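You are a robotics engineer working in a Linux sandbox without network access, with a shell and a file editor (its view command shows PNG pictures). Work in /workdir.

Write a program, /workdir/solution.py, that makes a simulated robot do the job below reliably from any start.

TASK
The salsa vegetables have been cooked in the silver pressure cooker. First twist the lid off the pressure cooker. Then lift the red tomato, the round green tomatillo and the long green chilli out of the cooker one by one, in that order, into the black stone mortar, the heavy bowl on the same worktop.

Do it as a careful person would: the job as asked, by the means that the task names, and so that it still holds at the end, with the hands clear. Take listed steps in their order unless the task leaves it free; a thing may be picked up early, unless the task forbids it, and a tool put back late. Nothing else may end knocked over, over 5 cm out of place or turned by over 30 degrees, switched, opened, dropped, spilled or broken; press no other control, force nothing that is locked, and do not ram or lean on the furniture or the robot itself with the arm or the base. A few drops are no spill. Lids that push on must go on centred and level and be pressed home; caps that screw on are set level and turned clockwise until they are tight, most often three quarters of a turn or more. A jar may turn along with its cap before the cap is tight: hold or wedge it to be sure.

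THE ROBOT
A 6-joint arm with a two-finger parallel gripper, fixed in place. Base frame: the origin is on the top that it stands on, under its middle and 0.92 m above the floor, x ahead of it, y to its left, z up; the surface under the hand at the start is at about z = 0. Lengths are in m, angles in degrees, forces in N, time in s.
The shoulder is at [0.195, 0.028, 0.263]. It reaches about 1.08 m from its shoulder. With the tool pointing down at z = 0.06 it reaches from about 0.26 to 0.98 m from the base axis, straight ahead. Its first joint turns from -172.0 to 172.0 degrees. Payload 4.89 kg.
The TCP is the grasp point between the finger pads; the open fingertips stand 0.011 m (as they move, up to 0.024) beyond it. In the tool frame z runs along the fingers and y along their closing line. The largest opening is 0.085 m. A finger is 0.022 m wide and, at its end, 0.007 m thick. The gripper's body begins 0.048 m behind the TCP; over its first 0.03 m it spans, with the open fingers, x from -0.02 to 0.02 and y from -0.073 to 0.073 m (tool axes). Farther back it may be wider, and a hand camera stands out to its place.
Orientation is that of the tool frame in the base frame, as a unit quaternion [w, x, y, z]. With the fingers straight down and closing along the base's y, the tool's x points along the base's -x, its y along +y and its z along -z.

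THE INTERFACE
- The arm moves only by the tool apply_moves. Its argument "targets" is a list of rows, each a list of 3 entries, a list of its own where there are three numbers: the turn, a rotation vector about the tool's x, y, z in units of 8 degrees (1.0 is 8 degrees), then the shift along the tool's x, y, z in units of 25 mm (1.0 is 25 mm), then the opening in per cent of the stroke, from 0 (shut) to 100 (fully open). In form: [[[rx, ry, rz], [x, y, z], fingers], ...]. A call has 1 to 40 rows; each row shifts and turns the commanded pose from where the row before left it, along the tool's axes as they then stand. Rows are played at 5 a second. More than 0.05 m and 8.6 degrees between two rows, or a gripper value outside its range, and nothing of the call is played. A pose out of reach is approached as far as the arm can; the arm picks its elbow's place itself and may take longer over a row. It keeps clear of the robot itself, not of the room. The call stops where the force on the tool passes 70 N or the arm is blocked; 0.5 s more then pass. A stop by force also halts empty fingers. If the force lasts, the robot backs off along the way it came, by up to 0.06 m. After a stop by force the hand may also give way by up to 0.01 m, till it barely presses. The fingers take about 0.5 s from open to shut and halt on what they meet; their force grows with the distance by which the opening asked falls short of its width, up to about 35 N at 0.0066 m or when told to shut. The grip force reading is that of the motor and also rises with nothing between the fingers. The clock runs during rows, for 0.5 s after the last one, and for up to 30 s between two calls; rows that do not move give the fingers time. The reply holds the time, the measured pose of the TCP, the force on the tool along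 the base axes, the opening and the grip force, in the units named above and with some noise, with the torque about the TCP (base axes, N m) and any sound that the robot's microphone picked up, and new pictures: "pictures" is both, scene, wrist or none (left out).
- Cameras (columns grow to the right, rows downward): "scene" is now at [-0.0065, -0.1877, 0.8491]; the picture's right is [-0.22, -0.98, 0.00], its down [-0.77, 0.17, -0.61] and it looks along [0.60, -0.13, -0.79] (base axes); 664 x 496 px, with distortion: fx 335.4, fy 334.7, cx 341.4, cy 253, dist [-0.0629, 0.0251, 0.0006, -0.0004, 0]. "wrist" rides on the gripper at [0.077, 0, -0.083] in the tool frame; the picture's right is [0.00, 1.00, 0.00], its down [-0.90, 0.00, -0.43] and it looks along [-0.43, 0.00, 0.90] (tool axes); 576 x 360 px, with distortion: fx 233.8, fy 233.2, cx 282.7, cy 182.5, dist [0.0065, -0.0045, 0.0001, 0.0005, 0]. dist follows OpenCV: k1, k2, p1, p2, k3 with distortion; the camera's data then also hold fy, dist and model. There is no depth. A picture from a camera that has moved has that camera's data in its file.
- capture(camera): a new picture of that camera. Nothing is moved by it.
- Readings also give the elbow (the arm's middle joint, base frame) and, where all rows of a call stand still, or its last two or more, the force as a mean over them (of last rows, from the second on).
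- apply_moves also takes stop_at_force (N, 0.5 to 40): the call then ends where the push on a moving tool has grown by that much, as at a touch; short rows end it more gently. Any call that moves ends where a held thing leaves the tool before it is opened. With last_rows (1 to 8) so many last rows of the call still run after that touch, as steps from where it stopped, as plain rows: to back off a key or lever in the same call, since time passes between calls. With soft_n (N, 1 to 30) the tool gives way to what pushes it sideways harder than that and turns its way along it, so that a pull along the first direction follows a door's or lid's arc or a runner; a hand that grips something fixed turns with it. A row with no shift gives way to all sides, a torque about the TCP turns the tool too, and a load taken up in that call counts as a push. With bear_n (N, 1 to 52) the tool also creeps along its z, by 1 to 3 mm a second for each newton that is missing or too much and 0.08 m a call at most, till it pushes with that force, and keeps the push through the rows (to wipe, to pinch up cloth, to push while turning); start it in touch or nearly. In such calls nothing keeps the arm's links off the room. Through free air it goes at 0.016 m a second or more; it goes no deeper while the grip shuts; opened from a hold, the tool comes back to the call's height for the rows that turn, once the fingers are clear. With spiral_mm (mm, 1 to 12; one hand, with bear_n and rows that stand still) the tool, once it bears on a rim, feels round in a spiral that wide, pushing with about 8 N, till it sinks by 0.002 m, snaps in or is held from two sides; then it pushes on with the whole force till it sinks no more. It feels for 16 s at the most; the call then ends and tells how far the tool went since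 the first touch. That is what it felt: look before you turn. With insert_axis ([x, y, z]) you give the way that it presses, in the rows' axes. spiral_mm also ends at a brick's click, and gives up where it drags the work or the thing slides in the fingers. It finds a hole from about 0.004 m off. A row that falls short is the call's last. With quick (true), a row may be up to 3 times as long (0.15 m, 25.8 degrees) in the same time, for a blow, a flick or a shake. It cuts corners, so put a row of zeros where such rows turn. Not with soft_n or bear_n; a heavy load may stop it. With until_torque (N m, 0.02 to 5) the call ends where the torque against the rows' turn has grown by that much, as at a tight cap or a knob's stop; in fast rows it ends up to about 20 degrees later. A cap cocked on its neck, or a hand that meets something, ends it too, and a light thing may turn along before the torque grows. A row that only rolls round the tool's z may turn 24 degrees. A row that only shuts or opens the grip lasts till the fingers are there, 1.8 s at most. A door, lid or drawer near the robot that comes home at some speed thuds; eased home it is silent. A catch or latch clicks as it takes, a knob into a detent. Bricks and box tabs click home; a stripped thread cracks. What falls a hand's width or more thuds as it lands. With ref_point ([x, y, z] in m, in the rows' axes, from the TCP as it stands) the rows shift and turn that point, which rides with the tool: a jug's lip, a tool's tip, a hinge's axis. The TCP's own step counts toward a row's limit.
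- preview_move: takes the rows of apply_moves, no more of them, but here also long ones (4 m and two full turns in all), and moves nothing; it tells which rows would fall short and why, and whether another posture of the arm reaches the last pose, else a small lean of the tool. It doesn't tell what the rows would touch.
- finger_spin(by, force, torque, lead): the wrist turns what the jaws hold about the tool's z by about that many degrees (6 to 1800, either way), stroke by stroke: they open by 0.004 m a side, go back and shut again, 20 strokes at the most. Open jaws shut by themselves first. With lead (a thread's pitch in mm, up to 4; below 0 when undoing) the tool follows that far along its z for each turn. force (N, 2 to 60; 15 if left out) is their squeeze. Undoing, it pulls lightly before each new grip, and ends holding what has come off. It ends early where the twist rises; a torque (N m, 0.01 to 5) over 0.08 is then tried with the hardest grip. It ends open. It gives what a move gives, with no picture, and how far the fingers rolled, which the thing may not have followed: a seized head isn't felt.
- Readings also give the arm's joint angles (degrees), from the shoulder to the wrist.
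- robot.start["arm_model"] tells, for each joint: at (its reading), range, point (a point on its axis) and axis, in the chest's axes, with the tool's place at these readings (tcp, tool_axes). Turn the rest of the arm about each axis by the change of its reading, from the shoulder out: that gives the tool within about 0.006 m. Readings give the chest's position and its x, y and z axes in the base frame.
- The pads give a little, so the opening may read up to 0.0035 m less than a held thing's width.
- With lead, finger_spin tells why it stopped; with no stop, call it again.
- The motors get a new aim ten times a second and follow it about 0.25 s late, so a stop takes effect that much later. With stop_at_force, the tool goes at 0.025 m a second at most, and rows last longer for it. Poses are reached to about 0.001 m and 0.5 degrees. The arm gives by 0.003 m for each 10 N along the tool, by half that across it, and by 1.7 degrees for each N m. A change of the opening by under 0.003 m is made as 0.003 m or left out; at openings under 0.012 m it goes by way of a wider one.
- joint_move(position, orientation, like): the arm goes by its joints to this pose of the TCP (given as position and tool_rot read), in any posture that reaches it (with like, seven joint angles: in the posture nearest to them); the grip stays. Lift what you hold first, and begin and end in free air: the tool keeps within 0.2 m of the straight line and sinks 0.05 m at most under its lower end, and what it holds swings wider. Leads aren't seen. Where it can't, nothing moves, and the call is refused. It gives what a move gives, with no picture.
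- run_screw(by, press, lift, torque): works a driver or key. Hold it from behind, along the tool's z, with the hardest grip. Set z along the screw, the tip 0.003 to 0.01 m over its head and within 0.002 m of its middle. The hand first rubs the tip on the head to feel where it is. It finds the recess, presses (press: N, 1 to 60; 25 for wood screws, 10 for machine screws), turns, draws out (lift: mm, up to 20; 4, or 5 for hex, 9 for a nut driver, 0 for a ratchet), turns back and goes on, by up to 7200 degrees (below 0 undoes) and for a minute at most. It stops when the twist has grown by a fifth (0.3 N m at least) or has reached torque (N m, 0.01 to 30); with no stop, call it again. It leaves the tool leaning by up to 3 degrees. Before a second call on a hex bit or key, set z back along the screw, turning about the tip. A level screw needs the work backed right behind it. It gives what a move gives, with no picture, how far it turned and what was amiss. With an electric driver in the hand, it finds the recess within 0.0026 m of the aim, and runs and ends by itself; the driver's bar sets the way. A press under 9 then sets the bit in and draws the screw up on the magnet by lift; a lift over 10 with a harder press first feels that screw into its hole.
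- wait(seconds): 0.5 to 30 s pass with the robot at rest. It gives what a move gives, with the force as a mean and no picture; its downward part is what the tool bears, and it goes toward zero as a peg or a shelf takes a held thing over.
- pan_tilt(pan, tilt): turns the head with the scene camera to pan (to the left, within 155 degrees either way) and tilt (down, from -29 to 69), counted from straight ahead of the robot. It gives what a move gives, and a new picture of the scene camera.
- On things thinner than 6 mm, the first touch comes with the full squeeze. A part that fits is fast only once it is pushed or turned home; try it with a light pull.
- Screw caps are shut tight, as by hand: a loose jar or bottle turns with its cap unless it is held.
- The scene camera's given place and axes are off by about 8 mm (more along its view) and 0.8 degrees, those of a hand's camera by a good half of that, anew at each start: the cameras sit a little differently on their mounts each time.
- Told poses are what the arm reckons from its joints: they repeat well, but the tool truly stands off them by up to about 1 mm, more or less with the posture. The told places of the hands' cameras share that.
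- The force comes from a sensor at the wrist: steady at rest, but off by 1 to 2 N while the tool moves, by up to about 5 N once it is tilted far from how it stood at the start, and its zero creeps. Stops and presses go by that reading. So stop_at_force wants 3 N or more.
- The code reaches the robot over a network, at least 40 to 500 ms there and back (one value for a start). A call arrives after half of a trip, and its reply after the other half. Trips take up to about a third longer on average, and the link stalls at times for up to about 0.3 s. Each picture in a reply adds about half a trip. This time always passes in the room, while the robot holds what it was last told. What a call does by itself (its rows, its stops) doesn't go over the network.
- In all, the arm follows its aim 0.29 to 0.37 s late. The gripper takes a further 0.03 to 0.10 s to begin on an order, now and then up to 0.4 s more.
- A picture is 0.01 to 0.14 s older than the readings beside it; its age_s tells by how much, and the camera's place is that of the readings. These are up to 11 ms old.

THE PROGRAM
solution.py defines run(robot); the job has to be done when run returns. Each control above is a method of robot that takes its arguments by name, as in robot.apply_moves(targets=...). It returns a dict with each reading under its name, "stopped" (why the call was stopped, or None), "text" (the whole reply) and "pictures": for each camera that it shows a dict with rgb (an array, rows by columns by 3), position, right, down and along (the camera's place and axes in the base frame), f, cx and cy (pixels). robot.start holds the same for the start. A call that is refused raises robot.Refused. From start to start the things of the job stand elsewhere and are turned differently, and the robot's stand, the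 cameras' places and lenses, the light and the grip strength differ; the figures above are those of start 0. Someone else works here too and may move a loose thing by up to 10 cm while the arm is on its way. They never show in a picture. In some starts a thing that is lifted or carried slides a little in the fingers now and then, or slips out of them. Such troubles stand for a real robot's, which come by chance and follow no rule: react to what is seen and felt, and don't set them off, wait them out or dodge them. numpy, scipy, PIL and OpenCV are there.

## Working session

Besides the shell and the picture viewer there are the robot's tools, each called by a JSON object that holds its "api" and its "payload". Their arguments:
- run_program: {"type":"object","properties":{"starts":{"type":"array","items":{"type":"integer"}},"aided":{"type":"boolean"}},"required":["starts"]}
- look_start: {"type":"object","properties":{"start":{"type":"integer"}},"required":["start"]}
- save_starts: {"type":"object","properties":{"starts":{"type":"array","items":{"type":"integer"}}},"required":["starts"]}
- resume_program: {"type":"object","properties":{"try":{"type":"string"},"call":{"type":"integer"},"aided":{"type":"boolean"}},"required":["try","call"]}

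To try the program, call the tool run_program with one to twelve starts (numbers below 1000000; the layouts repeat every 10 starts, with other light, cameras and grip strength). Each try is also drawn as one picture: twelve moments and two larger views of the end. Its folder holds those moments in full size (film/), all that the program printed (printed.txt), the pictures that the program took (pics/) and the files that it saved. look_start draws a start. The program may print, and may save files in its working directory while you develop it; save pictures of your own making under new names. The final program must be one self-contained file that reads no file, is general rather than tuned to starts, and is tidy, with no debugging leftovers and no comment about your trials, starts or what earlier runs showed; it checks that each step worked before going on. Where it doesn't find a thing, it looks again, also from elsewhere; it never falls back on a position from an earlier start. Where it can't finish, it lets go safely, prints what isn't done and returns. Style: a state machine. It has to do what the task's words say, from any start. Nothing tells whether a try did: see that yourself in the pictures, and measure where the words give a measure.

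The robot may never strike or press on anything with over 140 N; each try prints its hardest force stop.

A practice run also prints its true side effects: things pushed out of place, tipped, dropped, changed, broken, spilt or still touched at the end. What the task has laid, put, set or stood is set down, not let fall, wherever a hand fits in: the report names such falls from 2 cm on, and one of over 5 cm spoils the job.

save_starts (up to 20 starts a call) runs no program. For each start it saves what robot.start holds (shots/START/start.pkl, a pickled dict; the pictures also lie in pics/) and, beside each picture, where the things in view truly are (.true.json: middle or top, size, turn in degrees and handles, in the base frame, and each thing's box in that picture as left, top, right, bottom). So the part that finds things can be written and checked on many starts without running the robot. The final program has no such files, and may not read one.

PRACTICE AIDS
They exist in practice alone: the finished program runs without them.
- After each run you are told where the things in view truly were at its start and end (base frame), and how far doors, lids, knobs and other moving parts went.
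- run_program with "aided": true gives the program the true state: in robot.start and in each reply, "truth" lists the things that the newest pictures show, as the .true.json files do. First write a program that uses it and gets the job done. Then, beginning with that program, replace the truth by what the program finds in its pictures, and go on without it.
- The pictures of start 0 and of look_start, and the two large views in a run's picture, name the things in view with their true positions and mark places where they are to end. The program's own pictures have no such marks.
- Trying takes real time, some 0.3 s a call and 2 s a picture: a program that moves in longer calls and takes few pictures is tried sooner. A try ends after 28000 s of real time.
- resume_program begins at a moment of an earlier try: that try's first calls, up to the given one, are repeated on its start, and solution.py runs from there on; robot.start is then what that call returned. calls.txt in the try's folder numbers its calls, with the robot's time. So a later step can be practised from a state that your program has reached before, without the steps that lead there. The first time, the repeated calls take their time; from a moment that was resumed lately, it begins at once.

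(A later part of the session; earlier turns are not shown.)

View /workdir/work/g4.png

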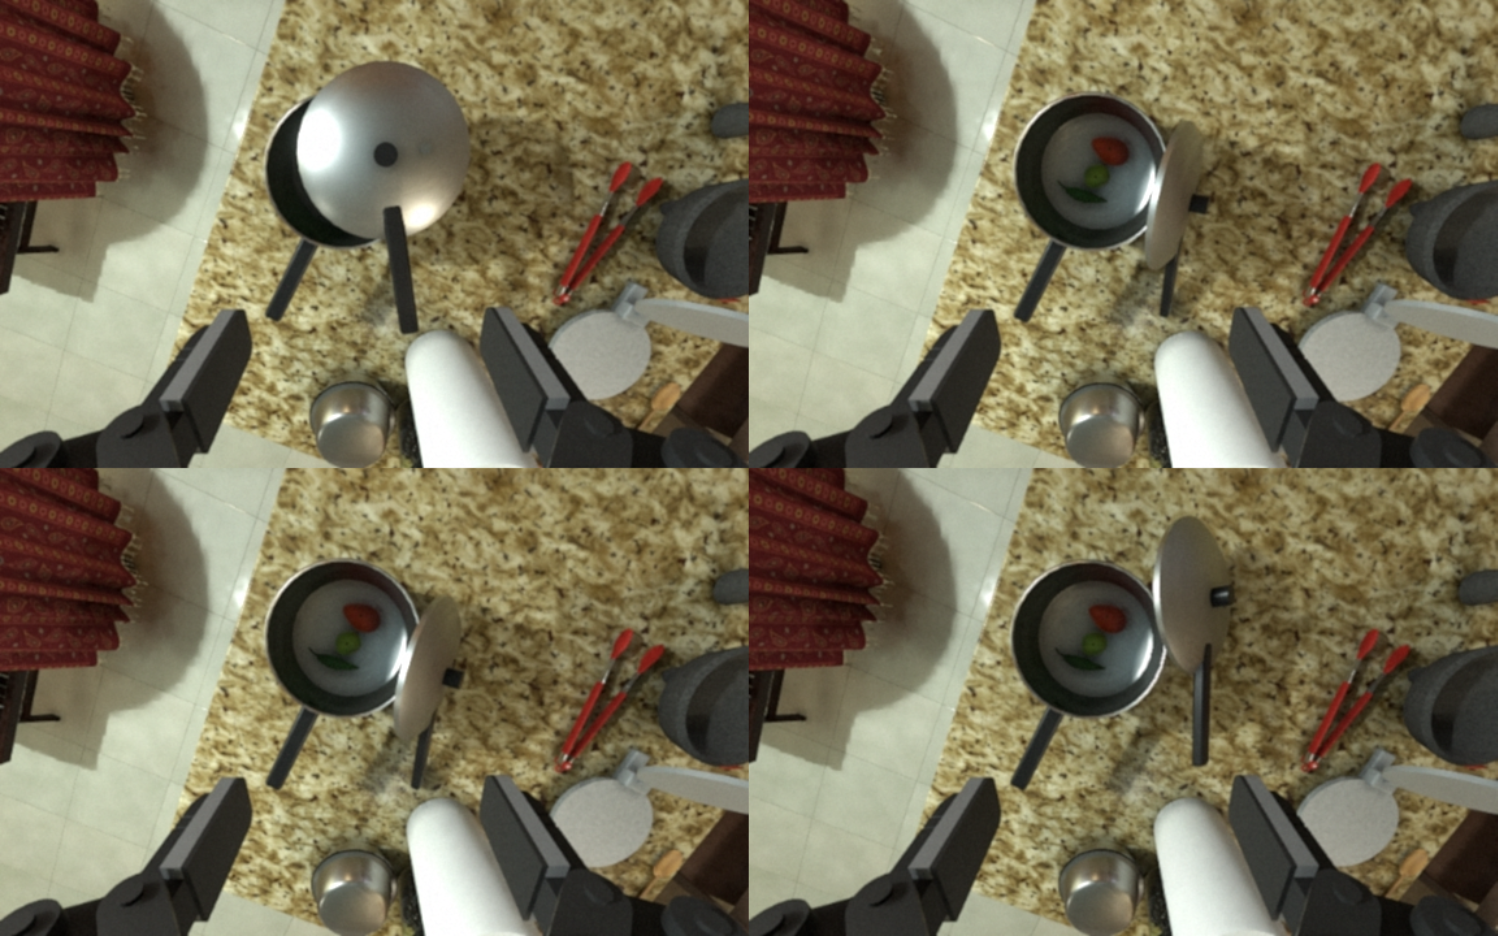

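```bash
cd /workdir; ls; cat mk.sh; wc -l src/*.py; cat src/00_head.py src/10_arm.py
```

```text
mk.sh
pics
runs
shots
solution.py
src
start0
work
#!/bin/sh
cd /workdir
if [ "$1" = final ]; then cat src/*.py > solution.py; else cat src/*.py work/dev.py work/trace.py > solution.py; fi
python -m py_compile solution.py && rm -rf __pycache__
  207 src/00_head.py
  151 src/10_arm.py
  135 src/20_eye.py
  186 src/30_find.py
  145 src/40_plan.py
  374 src/50_job.py
 1198 total
"""Twist the lid off the pressure cooker and move the three vegetables into the mortar.

The hand camera is calibrated on the worktop's grain and then measures everything. The lid
sits tighter on the pot than the pot on the worktop, so the fingers first work the lid's
handle against the pot's handle, then bear on the lid's middle and turn it the rest of the way.
Lengths are in metres, angles in degrees and forces in newtons, all in the robot's base frame,
whose z = 0 is the worktop.
"""
from collections import Counter
from dataclasses import dataclass
from itertools import combinations

import cv2
import numpy as np
from scipy import ndimage
from scipy.optimize import least_squares
from scipy.spatial.transform import Rotation

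UP = np.array([0.0, 0.0, 1.0])

# The cooker. A wall is a list of (radius, height) up a vessel's inside, from floor to rim.
POT_WALL = ((0.100, 0.006), (0.100, 0.150))
POT_RADIUS, POT_FLOOR, POT_RIM = 0.105, POT_WALL[0][1], POT_WALL[-1][1]
LID_RADIUS, LID_EDGE, KNOB_TOP, KNOB_WIDTH = 0.111, 0.160, 0.206, 0.028
HANDLE_WIDTH, HANDLE_THICKNESS, HANDLE_END = 0.028, 0.018, 0.25
LID_HANDLE_Z, POT_HANDLE_Z = 0.168, 0.128
LID_WEIGHT = 6.0

# Opening it: where the handles are pinched and how far the hand then leans, the TCP's height
# with spread fingers on the dome, the hand's yaw from the lid's handle that keeps the fingers
# off the valve, and the angle between the handles at which the bayonet lets go.
PINCH_RADIUS, PINCH_ROLLS = 0.14, range(22, 53, 2)
ON_DOME_Z, CLEAR_OF_VALVE = 0.188, 30.0
RELEASE_GAP = 36.0

# The mortar.
MORTAR_WALL = ((0.050, 0.044), (0.068, 0.064), (0.078, 0.100))
MORTAR_RADIUS, MORTAR_FLOOR, MORTAR_RIM = 0.100, MORTAR_WALL[0][1], MORTAR_WALL[-1][1]

# The hand: its widest opening, its camera's place in it and how far from the base it gets.
STROKE, CAMERA_AT, REACH = 0.085, np.array([0.077, 0.0, -0.083]), 1.0

# A grip that spares cooked food: how far under its width the jaws are sent, the squeeze that
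# is enough to lift it, and the squeeze below which it is getting away.
BITE, FIRM_GRIP, SLACK_GRIP = 0.0042, 2.5, 1.3

# Heights of the camera for close and wide views, and of the TCP when empty and when loaded.
CLOSE_VIEW, WIDE_VIEW = 0.45, 0.57
TRAVEL_Z, CARRY_Z = 0.33, 0.26


@dataclass(frozen=True)
class Kind:
    """A vegetable's size and the range of its hue (0 is pure green, 120 pure red)."""
    name: str
    length: float
    width: float
    height: float
    hues: tuple


VEGETABLES = (Kind("tomato", 0.072, 0.048, 0.046, (92, 130)),
              Kind("tomatillo", 0.046, 0.046, 0.040, (24, 56)),
              Kind("chilli", 0.078, 0.024, 0.025, (-25, 24)))


class Setback(Exception):
    """A step did not go as planned; the hand withdraws and looks again."""


class CannotFinish(Exception):
    """There is no safe way to go on."""


# ---------------------------------------------------------------- geometry

def wrap(angle):
    return (angle + 180.0) % 360.0 - 180.0


def heading(angle):
    """Level unit vector(s) at this angle from the base's x."""
    a = np.radians(angle)
    return np.stack([np.cos(a), np.sin(a), np.zeros_like(a)], axis=-1)


def bearing(vector):
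    return float(np.degrees(np.arctan2(vector[1], vector[0])))


def level(point, z=0.0):
    return np.array([point[0], point[1], z])


def apart(points, centre):
    """Distance(s) as seen from above."""
    return np.linalg.norm(points[..., :2] - centre[:2], axis=-1)


def turn(rotvec):
    return Rotation.from_rotvec(rotvec, degrees=True).as_matrix()


def hand_down(yaw, pitch=0.0, roll=0.0):
    """Fingers down with the camera behind them as seen along `yaw`.

    `pitch` leans the wrist forwards along `yaw` and `roll` leans it to the left.
    """
    upright = turn(yaw * UP) @ np.diag([-1.0, 1.0, -1.0])
    return upright @ turn([0.0, pitch, 0.0]) @ turn([roll, 0.0, 0.0])


def lean_and_yaw(rot):
    """Split an orientation into a lean (rotation vector) and the yaw of an upright hand."""
    axis = np.cross(-UP, rot[:, 2])
    angle = np.degrees(np.arctan2(np.linalg.norm(axis), -rot[2, 2]))
    lean = axis / max(np.linalg.norm(axis), 1e-9) * angle
    return lean, bearing(-(turn(-lean) @ rot)[:, 0])


def corners(lower, upper):
    """The eight corners of a solid between two rectangles, each (x0, x1, y0, y1, z)."""
    return np.array([[x, y, z] for x0, x1, y0, y1, z in (lower, upper)
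                     for x in (x0, x1) for y in (y0, y1)])


def box(x0, x1, half_y, z0, z1):
    return corners((x0, x1, -half_y, half_y, z0), (x0, x1, -half_y, half_y, z1))


def fingertip_reach(opening):
    """How far the fingertips stand beyond the TCP: the linkage swings them on an arc."""
    return 0.024 - 0.057 * (0.9954 - np.sqrt(1.0 - (opening / 0.114 - 0.096) ** 2))


def finger_parts(opening):
    """Both fingers with their linkage and the palm, as convex parts in the tool frame."""
    half, tip = opening / 2, fingertip_reach(opening)
    elbow_z = np.interp(opening, [0.0, STROKE], [-0.062, -0.090])
    finger = [
        corners((-0.011, 0.011, half, half + 0.007, tip),
                (-0.011, 0.011, half, half + 0.008, tip - 0.007)),
        corners((-0.011, 0.011, half, half + 0.0135, tip - 0.007),
                (-0.011, 0.011, half, half + 0.0135, tip - 0.038)),
        corners((-0.015, 0.015, half, half + 0.015, tip - 0.038),
                (-0.015, 0.015, half, half + 0.032, tip - 0.045)),
        corners((-0.009, 0.009, half + 0.018, half + 0.032, tip - 0.045),
                (-0.009, 0.009, 0.055, 0.071, elbow_z)),
        corners((-0.018, 0.018, half, half + 0.014, tip - 0.042),
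                (-0.020, 0.020, 0.006, 0.020, -0.085)),
    ]
    palm = corners((-0.012, 0.012, -0.020, 0.020, -0.048), (-0.020, 0.020, -0.044, 0.044, -0.090))
    return finger + [part * [1, -1, 1] for part in finger] + [palm]


def hand_points(opening):
    """Points along the edges of the whole hand, with its body and camera, in the tool frame."""
    parts = finger_parts(opening) + [box(0.0, 0.099, 0.014, -0.082, -0.120),
                                     box(-0.055, 0.0, 0.020, -0.087, -0.124),
                                     box(-0.030, 0.030, 0.035, -0.090, -0.160)]
    edges = [(i, i | bit) for i in range(8) for bit in (1, 2, 4) if not i & bit]
    points = [np.linspace(part[i], part[j], 4) for part in parts for i, j in edges]
    return np.unique(np.vstack(points).round(4), axis=0)


# An obstacle is a function that gives the distance of points from it, below zero inside it.

def vessel(centre, wall):
    """A round vessel as met from within."""
    def gap(points):
        r, z = apart(points, centre), points[..., 2]
        sides = [((r0 - r) * (z1 - z0) + (z - z0) * (r1 - r0)) / np.hypot(r1 - r0, z1 - z0)
                 for (r0, z0), (r1, z1) in zip(wall, wall[1:])]
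        return np.maximum(np.min(sides, axis=0), z - wall[-1][1])
    return gap


def drum(centre, radius, top):
    return lambda points: np.maximum(apart(points, centre) - radius, points[..., 2] - top)


def rod(middle, angle, length, radius):
    """A level bar with round ends."""
    def gap(points):
        offset, half = points - middle, max(length / 2 - radius, 0.0)
        along = np.clip(offset @ heading(angle), -half, half)
        return np.linalg.norm(offset - along[..., None] * heading(angle), axis=-1) - radius
    return gap


def clearance(points, obstacles):
    """The least distance of each set of points from any obstacle."""
    return np.min([gap(points).min(axis=-1) for gap in obstacles], axis=0)


@dataclass
class Piece:
    """A vegetable as it lies: its middle and the direction of its length."""
    kind: Kind
    centre: np.ndarray
    angle: float

    @property
    def obstacle(self):
        return rod(self.centre, self.angle, self.kind.length, self.kind.width / 2)


# ---------------------------------------------------------------- the arm

class Kinematics:
    """Joint angles for a pose, from the robot's own description of its arm."""

    def __init__(self, start):
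        model = start["arm_model"]
        chest, axes = np.array(start["chest position"]), np.array(start["chest axes"]).T
        self.used = [i for i, axis in enumerate(model["axis"]) if np.linalg.norm(axis) > 0.5]
        self.home = np.array(model["at"])[self.used]
        self.range = np.array(model["range"])[self.used]
        self.points = np.array(model["point"])[self.used] @ axes.T + chest
        self.axes = np.array(model["axis"])[self.used] @ axes.T
        self.tcp = axes @ model["tcp"] + chest
        self.tool = axes @ np.array(model["tool_axes"]).T

    def forward(self, joints):
        rot, shift, lines = np.eye(3), np.zeros(3), []
        steps = turn(self.axes * (joints - self.home)[:, None])
        for point, axis, step in zip(self.points, self.axes, steps):
            lines.append((rot @ point + shift, rot @ axis))
            rot, shift = rot @ step, shift + rot @ (point - step @ point)
        tcp = rot @ self.tcp + shift
        points, axes = np.array(lines).transpose(1, 0, 2)
        return tcp, rot @ self.tool, np.hstack([np.cross(axes, tcp - points), axes]).T

    def solve(self, position, rot):
        """Joint angles in the arm's starting posture, or None if a joint would near its end."""
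        joints = self.home.copy()
        joints[0] += wrap(bearing(position - self.points[0]) - bearing(self.tcp - self.points[0]))
        joints[-1] += wrap(joints[0] - self.home[0]
                           - lean_and_yaw(rot)[1] + lean_and_yaw(self.tool)[1])
        for _ in range(40):
            tcp, tool, jacobian = self.forward(joints)
            error = np.r_[position - tcp, Rotation.from_matrix(rot @ tool.T).as_rotvec()]
            if np.abs(error).max() < 3e-4:
                joints[-1] = wrap(joints[-1])
                margin = np.array([5, 5, 12, 5, 5, 3])
                inside = (joints > self.range[:, 0] + margin) & (joints < self.range[:, 1] - margin)
                return joints if inside.all() else None
            step = np.linalg.solve(jacobian.T @ jacobian + 1e-5 * np.eye(6), jacobian.T @ error)
            joints += np.degrees(step) / max(1.0, np.abs(step).max() / 0.3)
        return None


class Arm:
    """Absolute moves on top of the robot's relative rows."""

    def __init__(self, robot):
        self.robot = robot
        self.kinematics = Kinematics(robot.start)
        self.reading = robot.start
        self.aim = self.position, self.rot
        self.grip = 100.0

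    @property
    def position(self):
        return np.array(self.reading["position"], float)

    @property
    def rot(self):
        w, x, y, z = self.reading["tool_rot"]
        return Rotation.from_quat([x, y, z, w]).as_matrix()

    @property
    def force(self):
        return np.array(self.reading["ft_force"], float)

    @property
    def width(self):
        return float(self.reading["width"])

    @property
    def squeeze(self):
        return float(self.reading["grip_force"])

    def reaches(self, position, rot):
        return self.kinematics.solve(position, rot) is not None

    def follow(self, poses, pressing=False, **options):
        """Play poses as rows. Returns why the robot stopped early, or None.

        The rows count from the commanded pose, which is kept in `aim`. It is taken from the
        readings again wherever the two part, unless the hand is knowingly pressing on something.
        """
        for first in range(0, len(poses), 40):
            rows, (position, rot) = [], self.aim
            for goal, goal_rot in poses[first:first + 40]:
                spin = Rotation.from_matrix(rot.T @ goal_rot).as_rotvec(degrees=True)
                rows.append([(spin / 8.0).tolist(), (rot.T @ (goal - position) / 0.025).tolist(),
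                             self.grip])
                position, rot = goal, goal_rot
            self.reading = self.robot.apply_moves(targets=rows, **options)
            stopped = self.reading["stopped"]
            askew = np.degrees(Rotation.from_matrix(rot.T @ self.rot).magnitude())
            astray = np.linalg.norm(position - self.position) > 0.002 or askew > 1.0
            if stopped or (astray and not pressing):
                position, rot = self.position, self.rot
            self.aim = position, rot
            if stopped:
                return stopped
        return None

    def line(self, goal, goal_rot=None, step=0.03, spin=7.5):
        """Poses along a straight line, turning the way round that the last joint allows."""
        position, rot = self.aim
        goal = np.array(goal, float)
        goal_rot = rot if goal_rot is None else goal_rot
        (lean, yaw), (goal_lean, goal_yaw) = lean_and_yaw(rot), lean_and_yaw(goal_rot)
        swing = wrap(goal_yaw - yaw)
        joints = self.kinematics.solve(goal, goal_rot) if abs(swing) > 3.0 else None
        if joints is not None:
            change = joints - np.array(self.reading["joint angles"])[self.kinematics.used]
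            swing += 360.0 * round((change[0] - change[-1] - swing) / 360.0)
        count = int(np.ceil(max(np.linalg.norm(goal - position) / step, 1.0,
                                (abs(swing) + np.linalg.norm(goal_lean - lean)) / spin)))
        return [(position + (goal - position) * k,
                 turn(lean + (goal_lean - lean) * k) @ hand_down(yaw + swing * k))
                for k in np.arange(1, count + 1) / count]

    def move(self, goal, goal_rot=None, step=0.03, spin=7.5):
        """Go through free air and check the arrival."""
        goal_rot = self.aim[1] if goal_rot is None else goal_rot
        for _ in range(3):
            poses = self.line(goal, goal_rot, step, spin)
            stopped = self.follow(poses + poses[-1:])
            if stopped and "left the tool" not in stopped:
                raise Setback("the hand was stopped on its way")
            if not stopped and np.linalg.norm(self.aim[0] - goal) < 1e-6:
                return
        if np.linalg.norm(self.position - goal) > 0.005:
            raise Setback("the hand did not get where it was sent")

    def feel(self, goal, force, step=0.003):
        """Go slowly towards `goal`; True if something was touched on the way."""
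        return self.follow(self.line(goal, step=step), stop_at_force=force) is not None

    def rise(self, z, step=0.03):
        if self.aim[0][2] < z - 0.002:
            self.move(level(self.aim[0], z), step=step)

    def set_fingers(self, opening, rows=2, pressing=False):
        self.grip = float(np.clip(100.0 * opening / STROKE, 0.0, 100.0))
        self.follow([self.aim] * rows, pressing=pressing)

    def rest(self):
        """The force on the tool, as a mean while it stands still."""
        self.reading = self.robot.wait(seconds=0.5)
        return self.force
```

```bash
cd /workdir; cat src/20_eye.py src/30_find.py
```

```text
# ---------------------------------------------------------------- the hand camera

class Picture:
    """One picture of the hand camera, seen through the calibrated mount."""

    def __init__(self, data, arm, mount):
        self.rgb = np.ascontiguousarray(data["rgb"])
        self.told_at = np.array(data["position"], float)
        self.told_axes = np.array([data["right"], data["down"], data["along"]], float).T
        self.matrix = np.array([[data["f"], 0.0, data["cx"]],
                                [0.0, data.get("fy", data["f"]), data["cy"]], [0.0, 0.0, 1.0]])
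        self.dist = np.array(data.get("dist", np.zeros(5)), float)
        self.hand = [arm.position + part @ arm.rot.T
                     for part in finger_parts(min(arm.width, STROKE))]
        self.colour = np.log(cv2.GaussianBlur(self.rgb.astype(np.float32), (0, 0), 0.7) + 6.0)
        self.grey = self.colour.mean(axis=2)
        self.set_mount(mount)

    def camera(self, mount):
        return (self.told_at + self.told_axes @ mount[:3],
                self.told_axes @ Rotation.from_rotvec(mount[3:]).as_matrix())

    def set_mount(self, mount):
        self.at, self.axes = self.camera(mount)
        self.clear = np.ones(self.grey.shape, np.float32)
        for part in self.hand:
            self.hide(part)

    def hide(self, solid, margin=3):
        """From now on, disregard what a convex solid covers and so many pixels round it."""
        outline = cv2.convexHull(self.project(solid).round().astype(np.int32))
        cv2.fillConvexPoly(self.clear, outline, 0.0)
        cv2.polylines(self.clear, [outline], True, 0.0, 2 * margin)

    def project(self, points):
        local = (points - self.at) @ self.axes
        depth = np.maximum(local[..., 2], 1e-3)
        x, y = np.clip(local[..., 0] / depth, -2, 2), np.clip(local[..., 1] / depth, -2, 2)
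        k1, k2, p1, p2, k3 = self.dist
        r2 = x * x + y * y
        scale = 1.0 + r2 * (k1 + r2 * (k2 + r2 * k3))
        bent = np.stack([x * scale + 2 * p1 * x * y + p2 * (r2 + 2 * x * x),
                         y * scale + 2 * p2 * x * y + p1 * (r2 + 2 * y * y)], axis=-1)
        return bent * self.matrix.diagonal()[:2] + self.matrix[:2, 2]

    def rays(self, pixels):
        """Directions in the camera's own axes."""
        flat = cv2.undistortPoints(np.asarray(pixels, float).reshape(-1, 1, 2),
                                   self.matrix, self.dist).reshape(-1, 2)
        return np.c_[flat, np.ones(len(flat))]

    def sample(self, image, points):
        """The image's values at a 2-D array of points in space; NaN where they are not seen."""
        pixels = self.project(points).astype(np.float32)
        values = cv2.remap(image, pixels, None, cv2.INTER_LINEAR)
        values[cv2.remap(self.clear, pixels, None, cv2.INTER_LINEAR) < 0.99] = np.nan
        return values

    def ring_colour(self, centre, z, inner, outer):
        """The median logarithms of red, green and blue over a level ring."""
        spokes = heading(np.arange(0.0, 360.0, 6.0))[:, None]
        points = centre + z * UP + spokes * np.linspace(inner, outer, 8)[:, None]
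        values = self.sample(self.colour, points).reshape(-1, 3)
        values = values[np.isfinite(values[:, 0])]
        return np.median(values, axis=0) if len(values) > 60 else np.full(3, np.nan)


def hit_level(origin, directions, z):
    return origin + directions * ((z - origin[2]) / directions[..., 2])[..., None]


def calibrate(pictures):
    """The camera's true mount, from the worktop's grain as seen in several pictures.

    Returns a shift and a rotation vector in one array, or None with too few matches.
    """
    sift = cv2.SIFT_create(2000, contrastThreshold=0.015, enable_precise_upscale=True)
    features = []
    for picture in pictures:
        keys, descriptors = sift.detectAndCompute(cv2.cvtColor(picture.rgb, cv2.COLOR_RGB2GRAY),
                                                  picture.clear.astype(np.uint8))
        if len(keys) > 50:
            features.append((picture, picture.rays([k.pt for k in keys]), descriptors))

    def misfit(mount, first, rays, second, other_rays):
        (at, axes), (other_at, other_axes) = first.camera(mount), second.camera(mount)
        local = (hit_level(at, rays @ axes.T, 0.0) - other_at) @ other_axes
        return (local[:, :2] / local[:, 2:] - other_rays[:, :2]) * second.matrix[0, 0]

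    pairs = []
    for (first, rays, marks), (second, other_rays, other_marks) in combinations(features, 2):
        found = cv2.BFMatcher().knnMatch(marks, other_marks, k=2)
        match = np.array([(a.queryIdx, a.trainIdx) for a, b in found
                          if a.distance < 0.8 * b.distance], int).reshape(-1, 2)
        a, b = rays[match[:, 0]], other_rays[match[:, 1]]
        near = np.linalg.norm(misfit(np.zeros(6), first, a, second, b), axis=1) < 30.0
        if near.sum() >= 30:
            flat = cv2.findHomography(a[near, :2], b[near, :2], cv2.RANSAC, 0.004)[1].ravel() > 0
            if flat.sum() >= 30:
                pairs.append((first, a[near][flat], second, b[near][flat]))
    if len(pairs) < 3:
        return None
    expected = np.array([0.02] * 3 + [0.03] * 3)
    fit = least_squares(
        lambda m: np.concatenate([misfit(m, *pair).ravel() for pair in pairs] + [m / expected]),
        np.zeros(6), loss="soft_l1", f_scale=0.5, x_scale=0.01)
    return fit.x if np.median(np.abs(fit.fun)) < 0.6 else None


class Eye:
    """Carries the hand camera to its viewpoints."""

    def __init__(self, robot, arm):
        self.robot, self.arm = robot, arm
        self.mount = np.zeros(6)

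    def picture(self):
        data = self.robot.capture(camera="wrist")["pictures"]["wrist"]
        return Picture(data, self.arm, self.mount)

    def look(self, target, height, yaw):
        """A picture with `target` clear of the fingers: from above it, or as near as it reaches."""
        self.arm.rise(TRAVEL_Z)
        self.arm.grip = 100.0
        for back in np.arange(0.0, 0.31, 0.03):
            pitch = 12.0 - np.degrees(np.arctan2(back, height - 0.1))
            for facing, away in ((yaw, yaw), (bearing(target), bearing(target))):
                rot = hand_down(facing, pitch)
                position = level(target, height) - back * heading(away) - rot @ CAMERA_AT
                if self.arm.reaches(position, rot):
                    self.arm.move(position, rot)
                    return self.picture()
        raise Setback("a viewpoint is out of reach")


# ---------------------------------------------------------------- finding things

class Grid:
    """A square of level sample points; axis 0 runs along x and axis 1 along y."""

    def __init__(self, centre, half, step):
        self.step = step
        ticks = np.arange(-round(half / step), round(half / step) + 1) * step
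        self.flat = np.stack(np.meshgrid(centre[0] + ticks, centre[1] + ticks, [0.0],
                                         indexing="ij"), axis=-1)[:, :, 0]

    def at(self, z):
        return self.flat + z * UP

    def read(self, values, points):
        """The values at the grid points nearest to `points`; zero off the grid."""
        index = np.moveaxis((points - self.flat[0, 0])[..., :2] / self.step, -1, 0)
        return ndimage.map_coordinates(values, index, order=0)


def mean_seen(values, axis=None, least=1):
    """The mean without the NaNs; NaN where fewer than `least` values are left."""
    count = np.isfinite(values).sum(axis=axis)
    return np.where(count >= least, np.nansum(values, axis=axis) / np.maximum(count, 1), np.nan)


def hue_and_depth(colour):
    """The hue and the depth of colours given as logarithms of red, green and blue."""
    red, green, blue = np.moveaxis(colour, -1, 0)
    warm, leafy = (red - blue) * np.sqrt(0.75), green - (red + blue) / 2
    return np.degrees(np.arctan2(warm, leafy)), np.hypot(warm, leafy)


def colourless(colour):
    """Whether a colour could be a grey, whatever the cast of the light and the camera."""
    return hue_and_depth(colour)[1] < 0.65


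def circle_score(picture, grid, radius, z):
    """For each grid point, how well the edges round it follow a level circle (at most 1).

    Edges along the circle count for it and edges across it against, so that grain cancels out.
    """
    cells_per_pixel = (picture.at[2] - z) / picture.matrix[0, 0] / grid.step
    along_x, along_y = np.gradient(picture.sample(picture.colour, grid.at(z)), axis=(0, 1))
    edges = np.nan_to_num(((along_x + 1j * along_y) ** 2).sum(axis=2)) * cells_per_pixel ** 2
    edges /= np.abs(edges) + 0.05 ** 2
    size = int((radius + 0.007) / grid.step) + 1
    x, y = np.mgrid[-size:size + 1, -size:size + 1] * grid.step
    ring = np.exp(-0.5 * ((np.hypot(x, y) - radius) / 0.002) ** 2)
    ring = ring / ring.sum() * np.exp(2j * np.arctan2(y, x))
    return sum(cv2.filter2D(part(edges), -1, part(ring), borderType=cv2.BORDER_CONSTANT)
               for part in (np.real, np.imag))


def find_circle(picture, radius, z, least, looks_right, others):
    """The centre of the clearest level circle that `looks_right` and is none of the `others`."""
    coarse = Grid(picture.at, 0.55, 0.0025)
    score = circle_score(picture, coarse, radius, z)
    peaks = ((score == ndimage.maximum_filter(score, 25)) & (score > least)
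             & (apart(coarse.flat, np.zeros(2)) < REACH))
    for other in others:
        if other is not None:
            peaks &= apart(coarse.flat, other) > 0.16
    for guess in coarse.flat[peaks][np.argsort(-score[peaks])]:
        if looks_right(guess):
            fine = Grid(guess, radius + 0.015, 0.001)
            near = apart(fine.flat, guess) < 0.006
            return fine.flat[near][np.argmax(circle_score(picture, fine, radius, z)[near])]
    return None


def find_lid(picture, mortar):
    """The lid where it sits on the pot: a colourless disc with a dark knob in its middle."""
    def looks_right(centre):
        knob = picture.ring_colour(centre, KNOB_TOP - 0.008, 0.0, 0.009)
        dome = picture.ring_colour(centre, LID_EDGE + 0.015, 0.035, 0.090)
        return dome.mean() - knob.mean() > 0.45 and colourless(dome)
    return find_circle(picture, LID_RADIUS, LID_EDGE, 0.3, looks_right, [mortar])


def find_open_pot(picture, mortar):
    """The thin rim of the open pot, round a mostly colourless inside."""
    def looks_right(centre):
        return colourless(picture.ring_colour(centre, POT_RIM, 0.03, 0.09))
    return find_circle(picture, POT_RADIUS - 0.0025, POT_RIM, 0.5, looks_right, [mortar])


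def find_cooker(picture, mortar):
    pot = find_open_pot(picture, mortar)
    return find_lid(picture, mortar) if pot is None else pot


def stone_colour(picture, mortar):
    return picture.ring_colour(mortar, MORTAR_RIM, 0.070, 0.096)


def find_mortar(picture, cooker, least=0.45):
    """A colourless disc that is darker than the worktop round it and is not the cooker."""
    def looks_right(centre):
        stone = stone_colour(picture, centre)
        around = picture.ring_colour(centre, MORTAR_RIM, 0.115, 0.170)
        return 0.1 < around.mean() - stone.mean() < 0.9 and colourless(stone)
    return find_circle(picture, MORTAR_RADIUS, MORTAR_RIM - 0.005, least, looks_right,
                       [cooker, find_open_pot(picture, None)])


def find_handle(picture, centre, z, angles, first, last):
    """The angle and the contrast of the darkest bar that points away from `centre`."""
    def strip(offsets):
        points = (centre + z * UP
                  + heading(angles)[:, None, None] * np.arange(first, last, 0.003)[:, None, None]
                  + heading(angles + 90.0)[:, None, None] * offsets[:, None])
        values = picture.sample(picture.grey, points.reshape(len(angles), -1, 3))
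        return mean_seen(values, axis=1, least=values.shape[1] // 6)

    beside = HANDLE_WIDTH / 2 + np.array([0.002, 0.004, 0.006, 0.008])
    contrast = np.nan_to_num(strip(np.r_[-beside, beside])
                             - strip(np.linspace(-0.45, 0.45, 11) * HANDLE_WIDTH))
    return float(angles[np.argmax(contrast)]), float(contrast.max())


def find_handles(picture, centre):
    """The directions of the lid's handle and of the pot's, which may be hidden under it."""
    rough, contrast = find_handle(picture, centre, LID_HANDLE_Z, np.arange(-180.0, 180.0),
                                  0.068, LID_RADIUS - 0.004)
    if contrast < 0.4:
        raise Setback("the lid's handle is not to be seen")
    lid, _ = find_handle(picture, centre, LID_HANDLE_Z, rough + np.arange(-4.0, 4.0, 0.2),
                         0.068, HANDLE_END - 0.01)
    bar = box(0.06, HANDLE_END, HANDLE_WIDTH / 2, -HANDLE_THICKNESS / 2, HANDLE_THICKNESS / 2)
    picture.hide(centre + LID_HANDLE_Z * UP + bar @ turn(lid * UP).T, margin=1)
    pot, contrast = find_handle(picture, centre, POT_HANDLE_Z, lid - np.arange(0.0, 80.0, 0.2),
                                0.14, HANDLE_END - 0.01)
    return lid, pot if contrast > 0.5 else lid


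def find_pieces(picture, white, centre, radius, floor):
    """The vegetables on a round patch at the height `floor`, as a dict by their kind."""
    grid = Grid(centre, radius, 0.001 if radius < 0.15 else 0.002)
    pieces = {}
    for kind in VEGETABLES:
        points = grid.at(floor + kind.height / 2)
        hue, depth = hue_and_depth(np.nan_to_num(picture.sample(picture.colour, points) - white))
        mask = ((hue > kind.hues[0]) & (hue < kind.hues[1]) & (depth > 0.25)
                & (apart(hit_level(picture.at, points - picture.at, floor), centre) < radius))
        mask = ndimage.binary_fill_holes(mask)
        brush = cv2.getStructuringElement(cv2.MORPH_ELLIPSE,
                                          (int(0.2 * kind.width / grid.step) * 2 + 1,) * 2)
        labels, count = ndimage.label(ndimage.binary_opening(mask, brush))
        least_misfit = 0.45
        for label in range(1, count + 1):
            blob = points[labels == label]
            spread, axes = np.linalg.eigh(np.cov(blob[:, :2].T))
            misfit = np.abs(np.log(4.0 * np.sqrt(spread) / [kind.width, kind.length])).max()
            if misfit < least_misfit:
                least_misfit, angle, middle = misfit, bearing(axes[:, 1]), blob.mean(axis=0)
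                along = (blob - middle) @ heading(angle)
                middle += (along.min() + along.max()) / 2 * heading(angle)
                pieces[kind] = Piece(kind, middle, angle)
    return pieces


def bare_worktop(grid, picture, others):
    """Where `picture` shows the worktop's colour, and the same grain as one of the `others`."""
    def smooth(values, size):
        return ndimage.gaussian_filter(values, size / grid.step)

    def grain(source):
        grey = source.sample(source.grey, grid.flat)
        seen = np.isfinite(grey)
        grey = np.where(seen, grey, mean_seen(grey))
        return (smooth(grey, 0.003) - smooth(grey, 0.010)) * seen

    own = grain(picture)
    alike = np.zeros(own.shape, bool)
    for other in map(grain, others):
        energy = (smooth(own * own, 0.012) + 2e-4) * (smooth(other * other, 0.012) + 2e-4)
        alike |= smooth(own * other, 0.012) > 0.55 * np.sqrt(energy)
    if not alike.any():
        return alike
    colour = picture.sample(picture.colour, grid.flat)
    tint = hue_and_depth(colour - np.nanmedian(colour[alike], axis=0))[1]
    return alike & (smooth(np.nan_to_num(tint, nan=1.0), 0.004) < 0.35)
```

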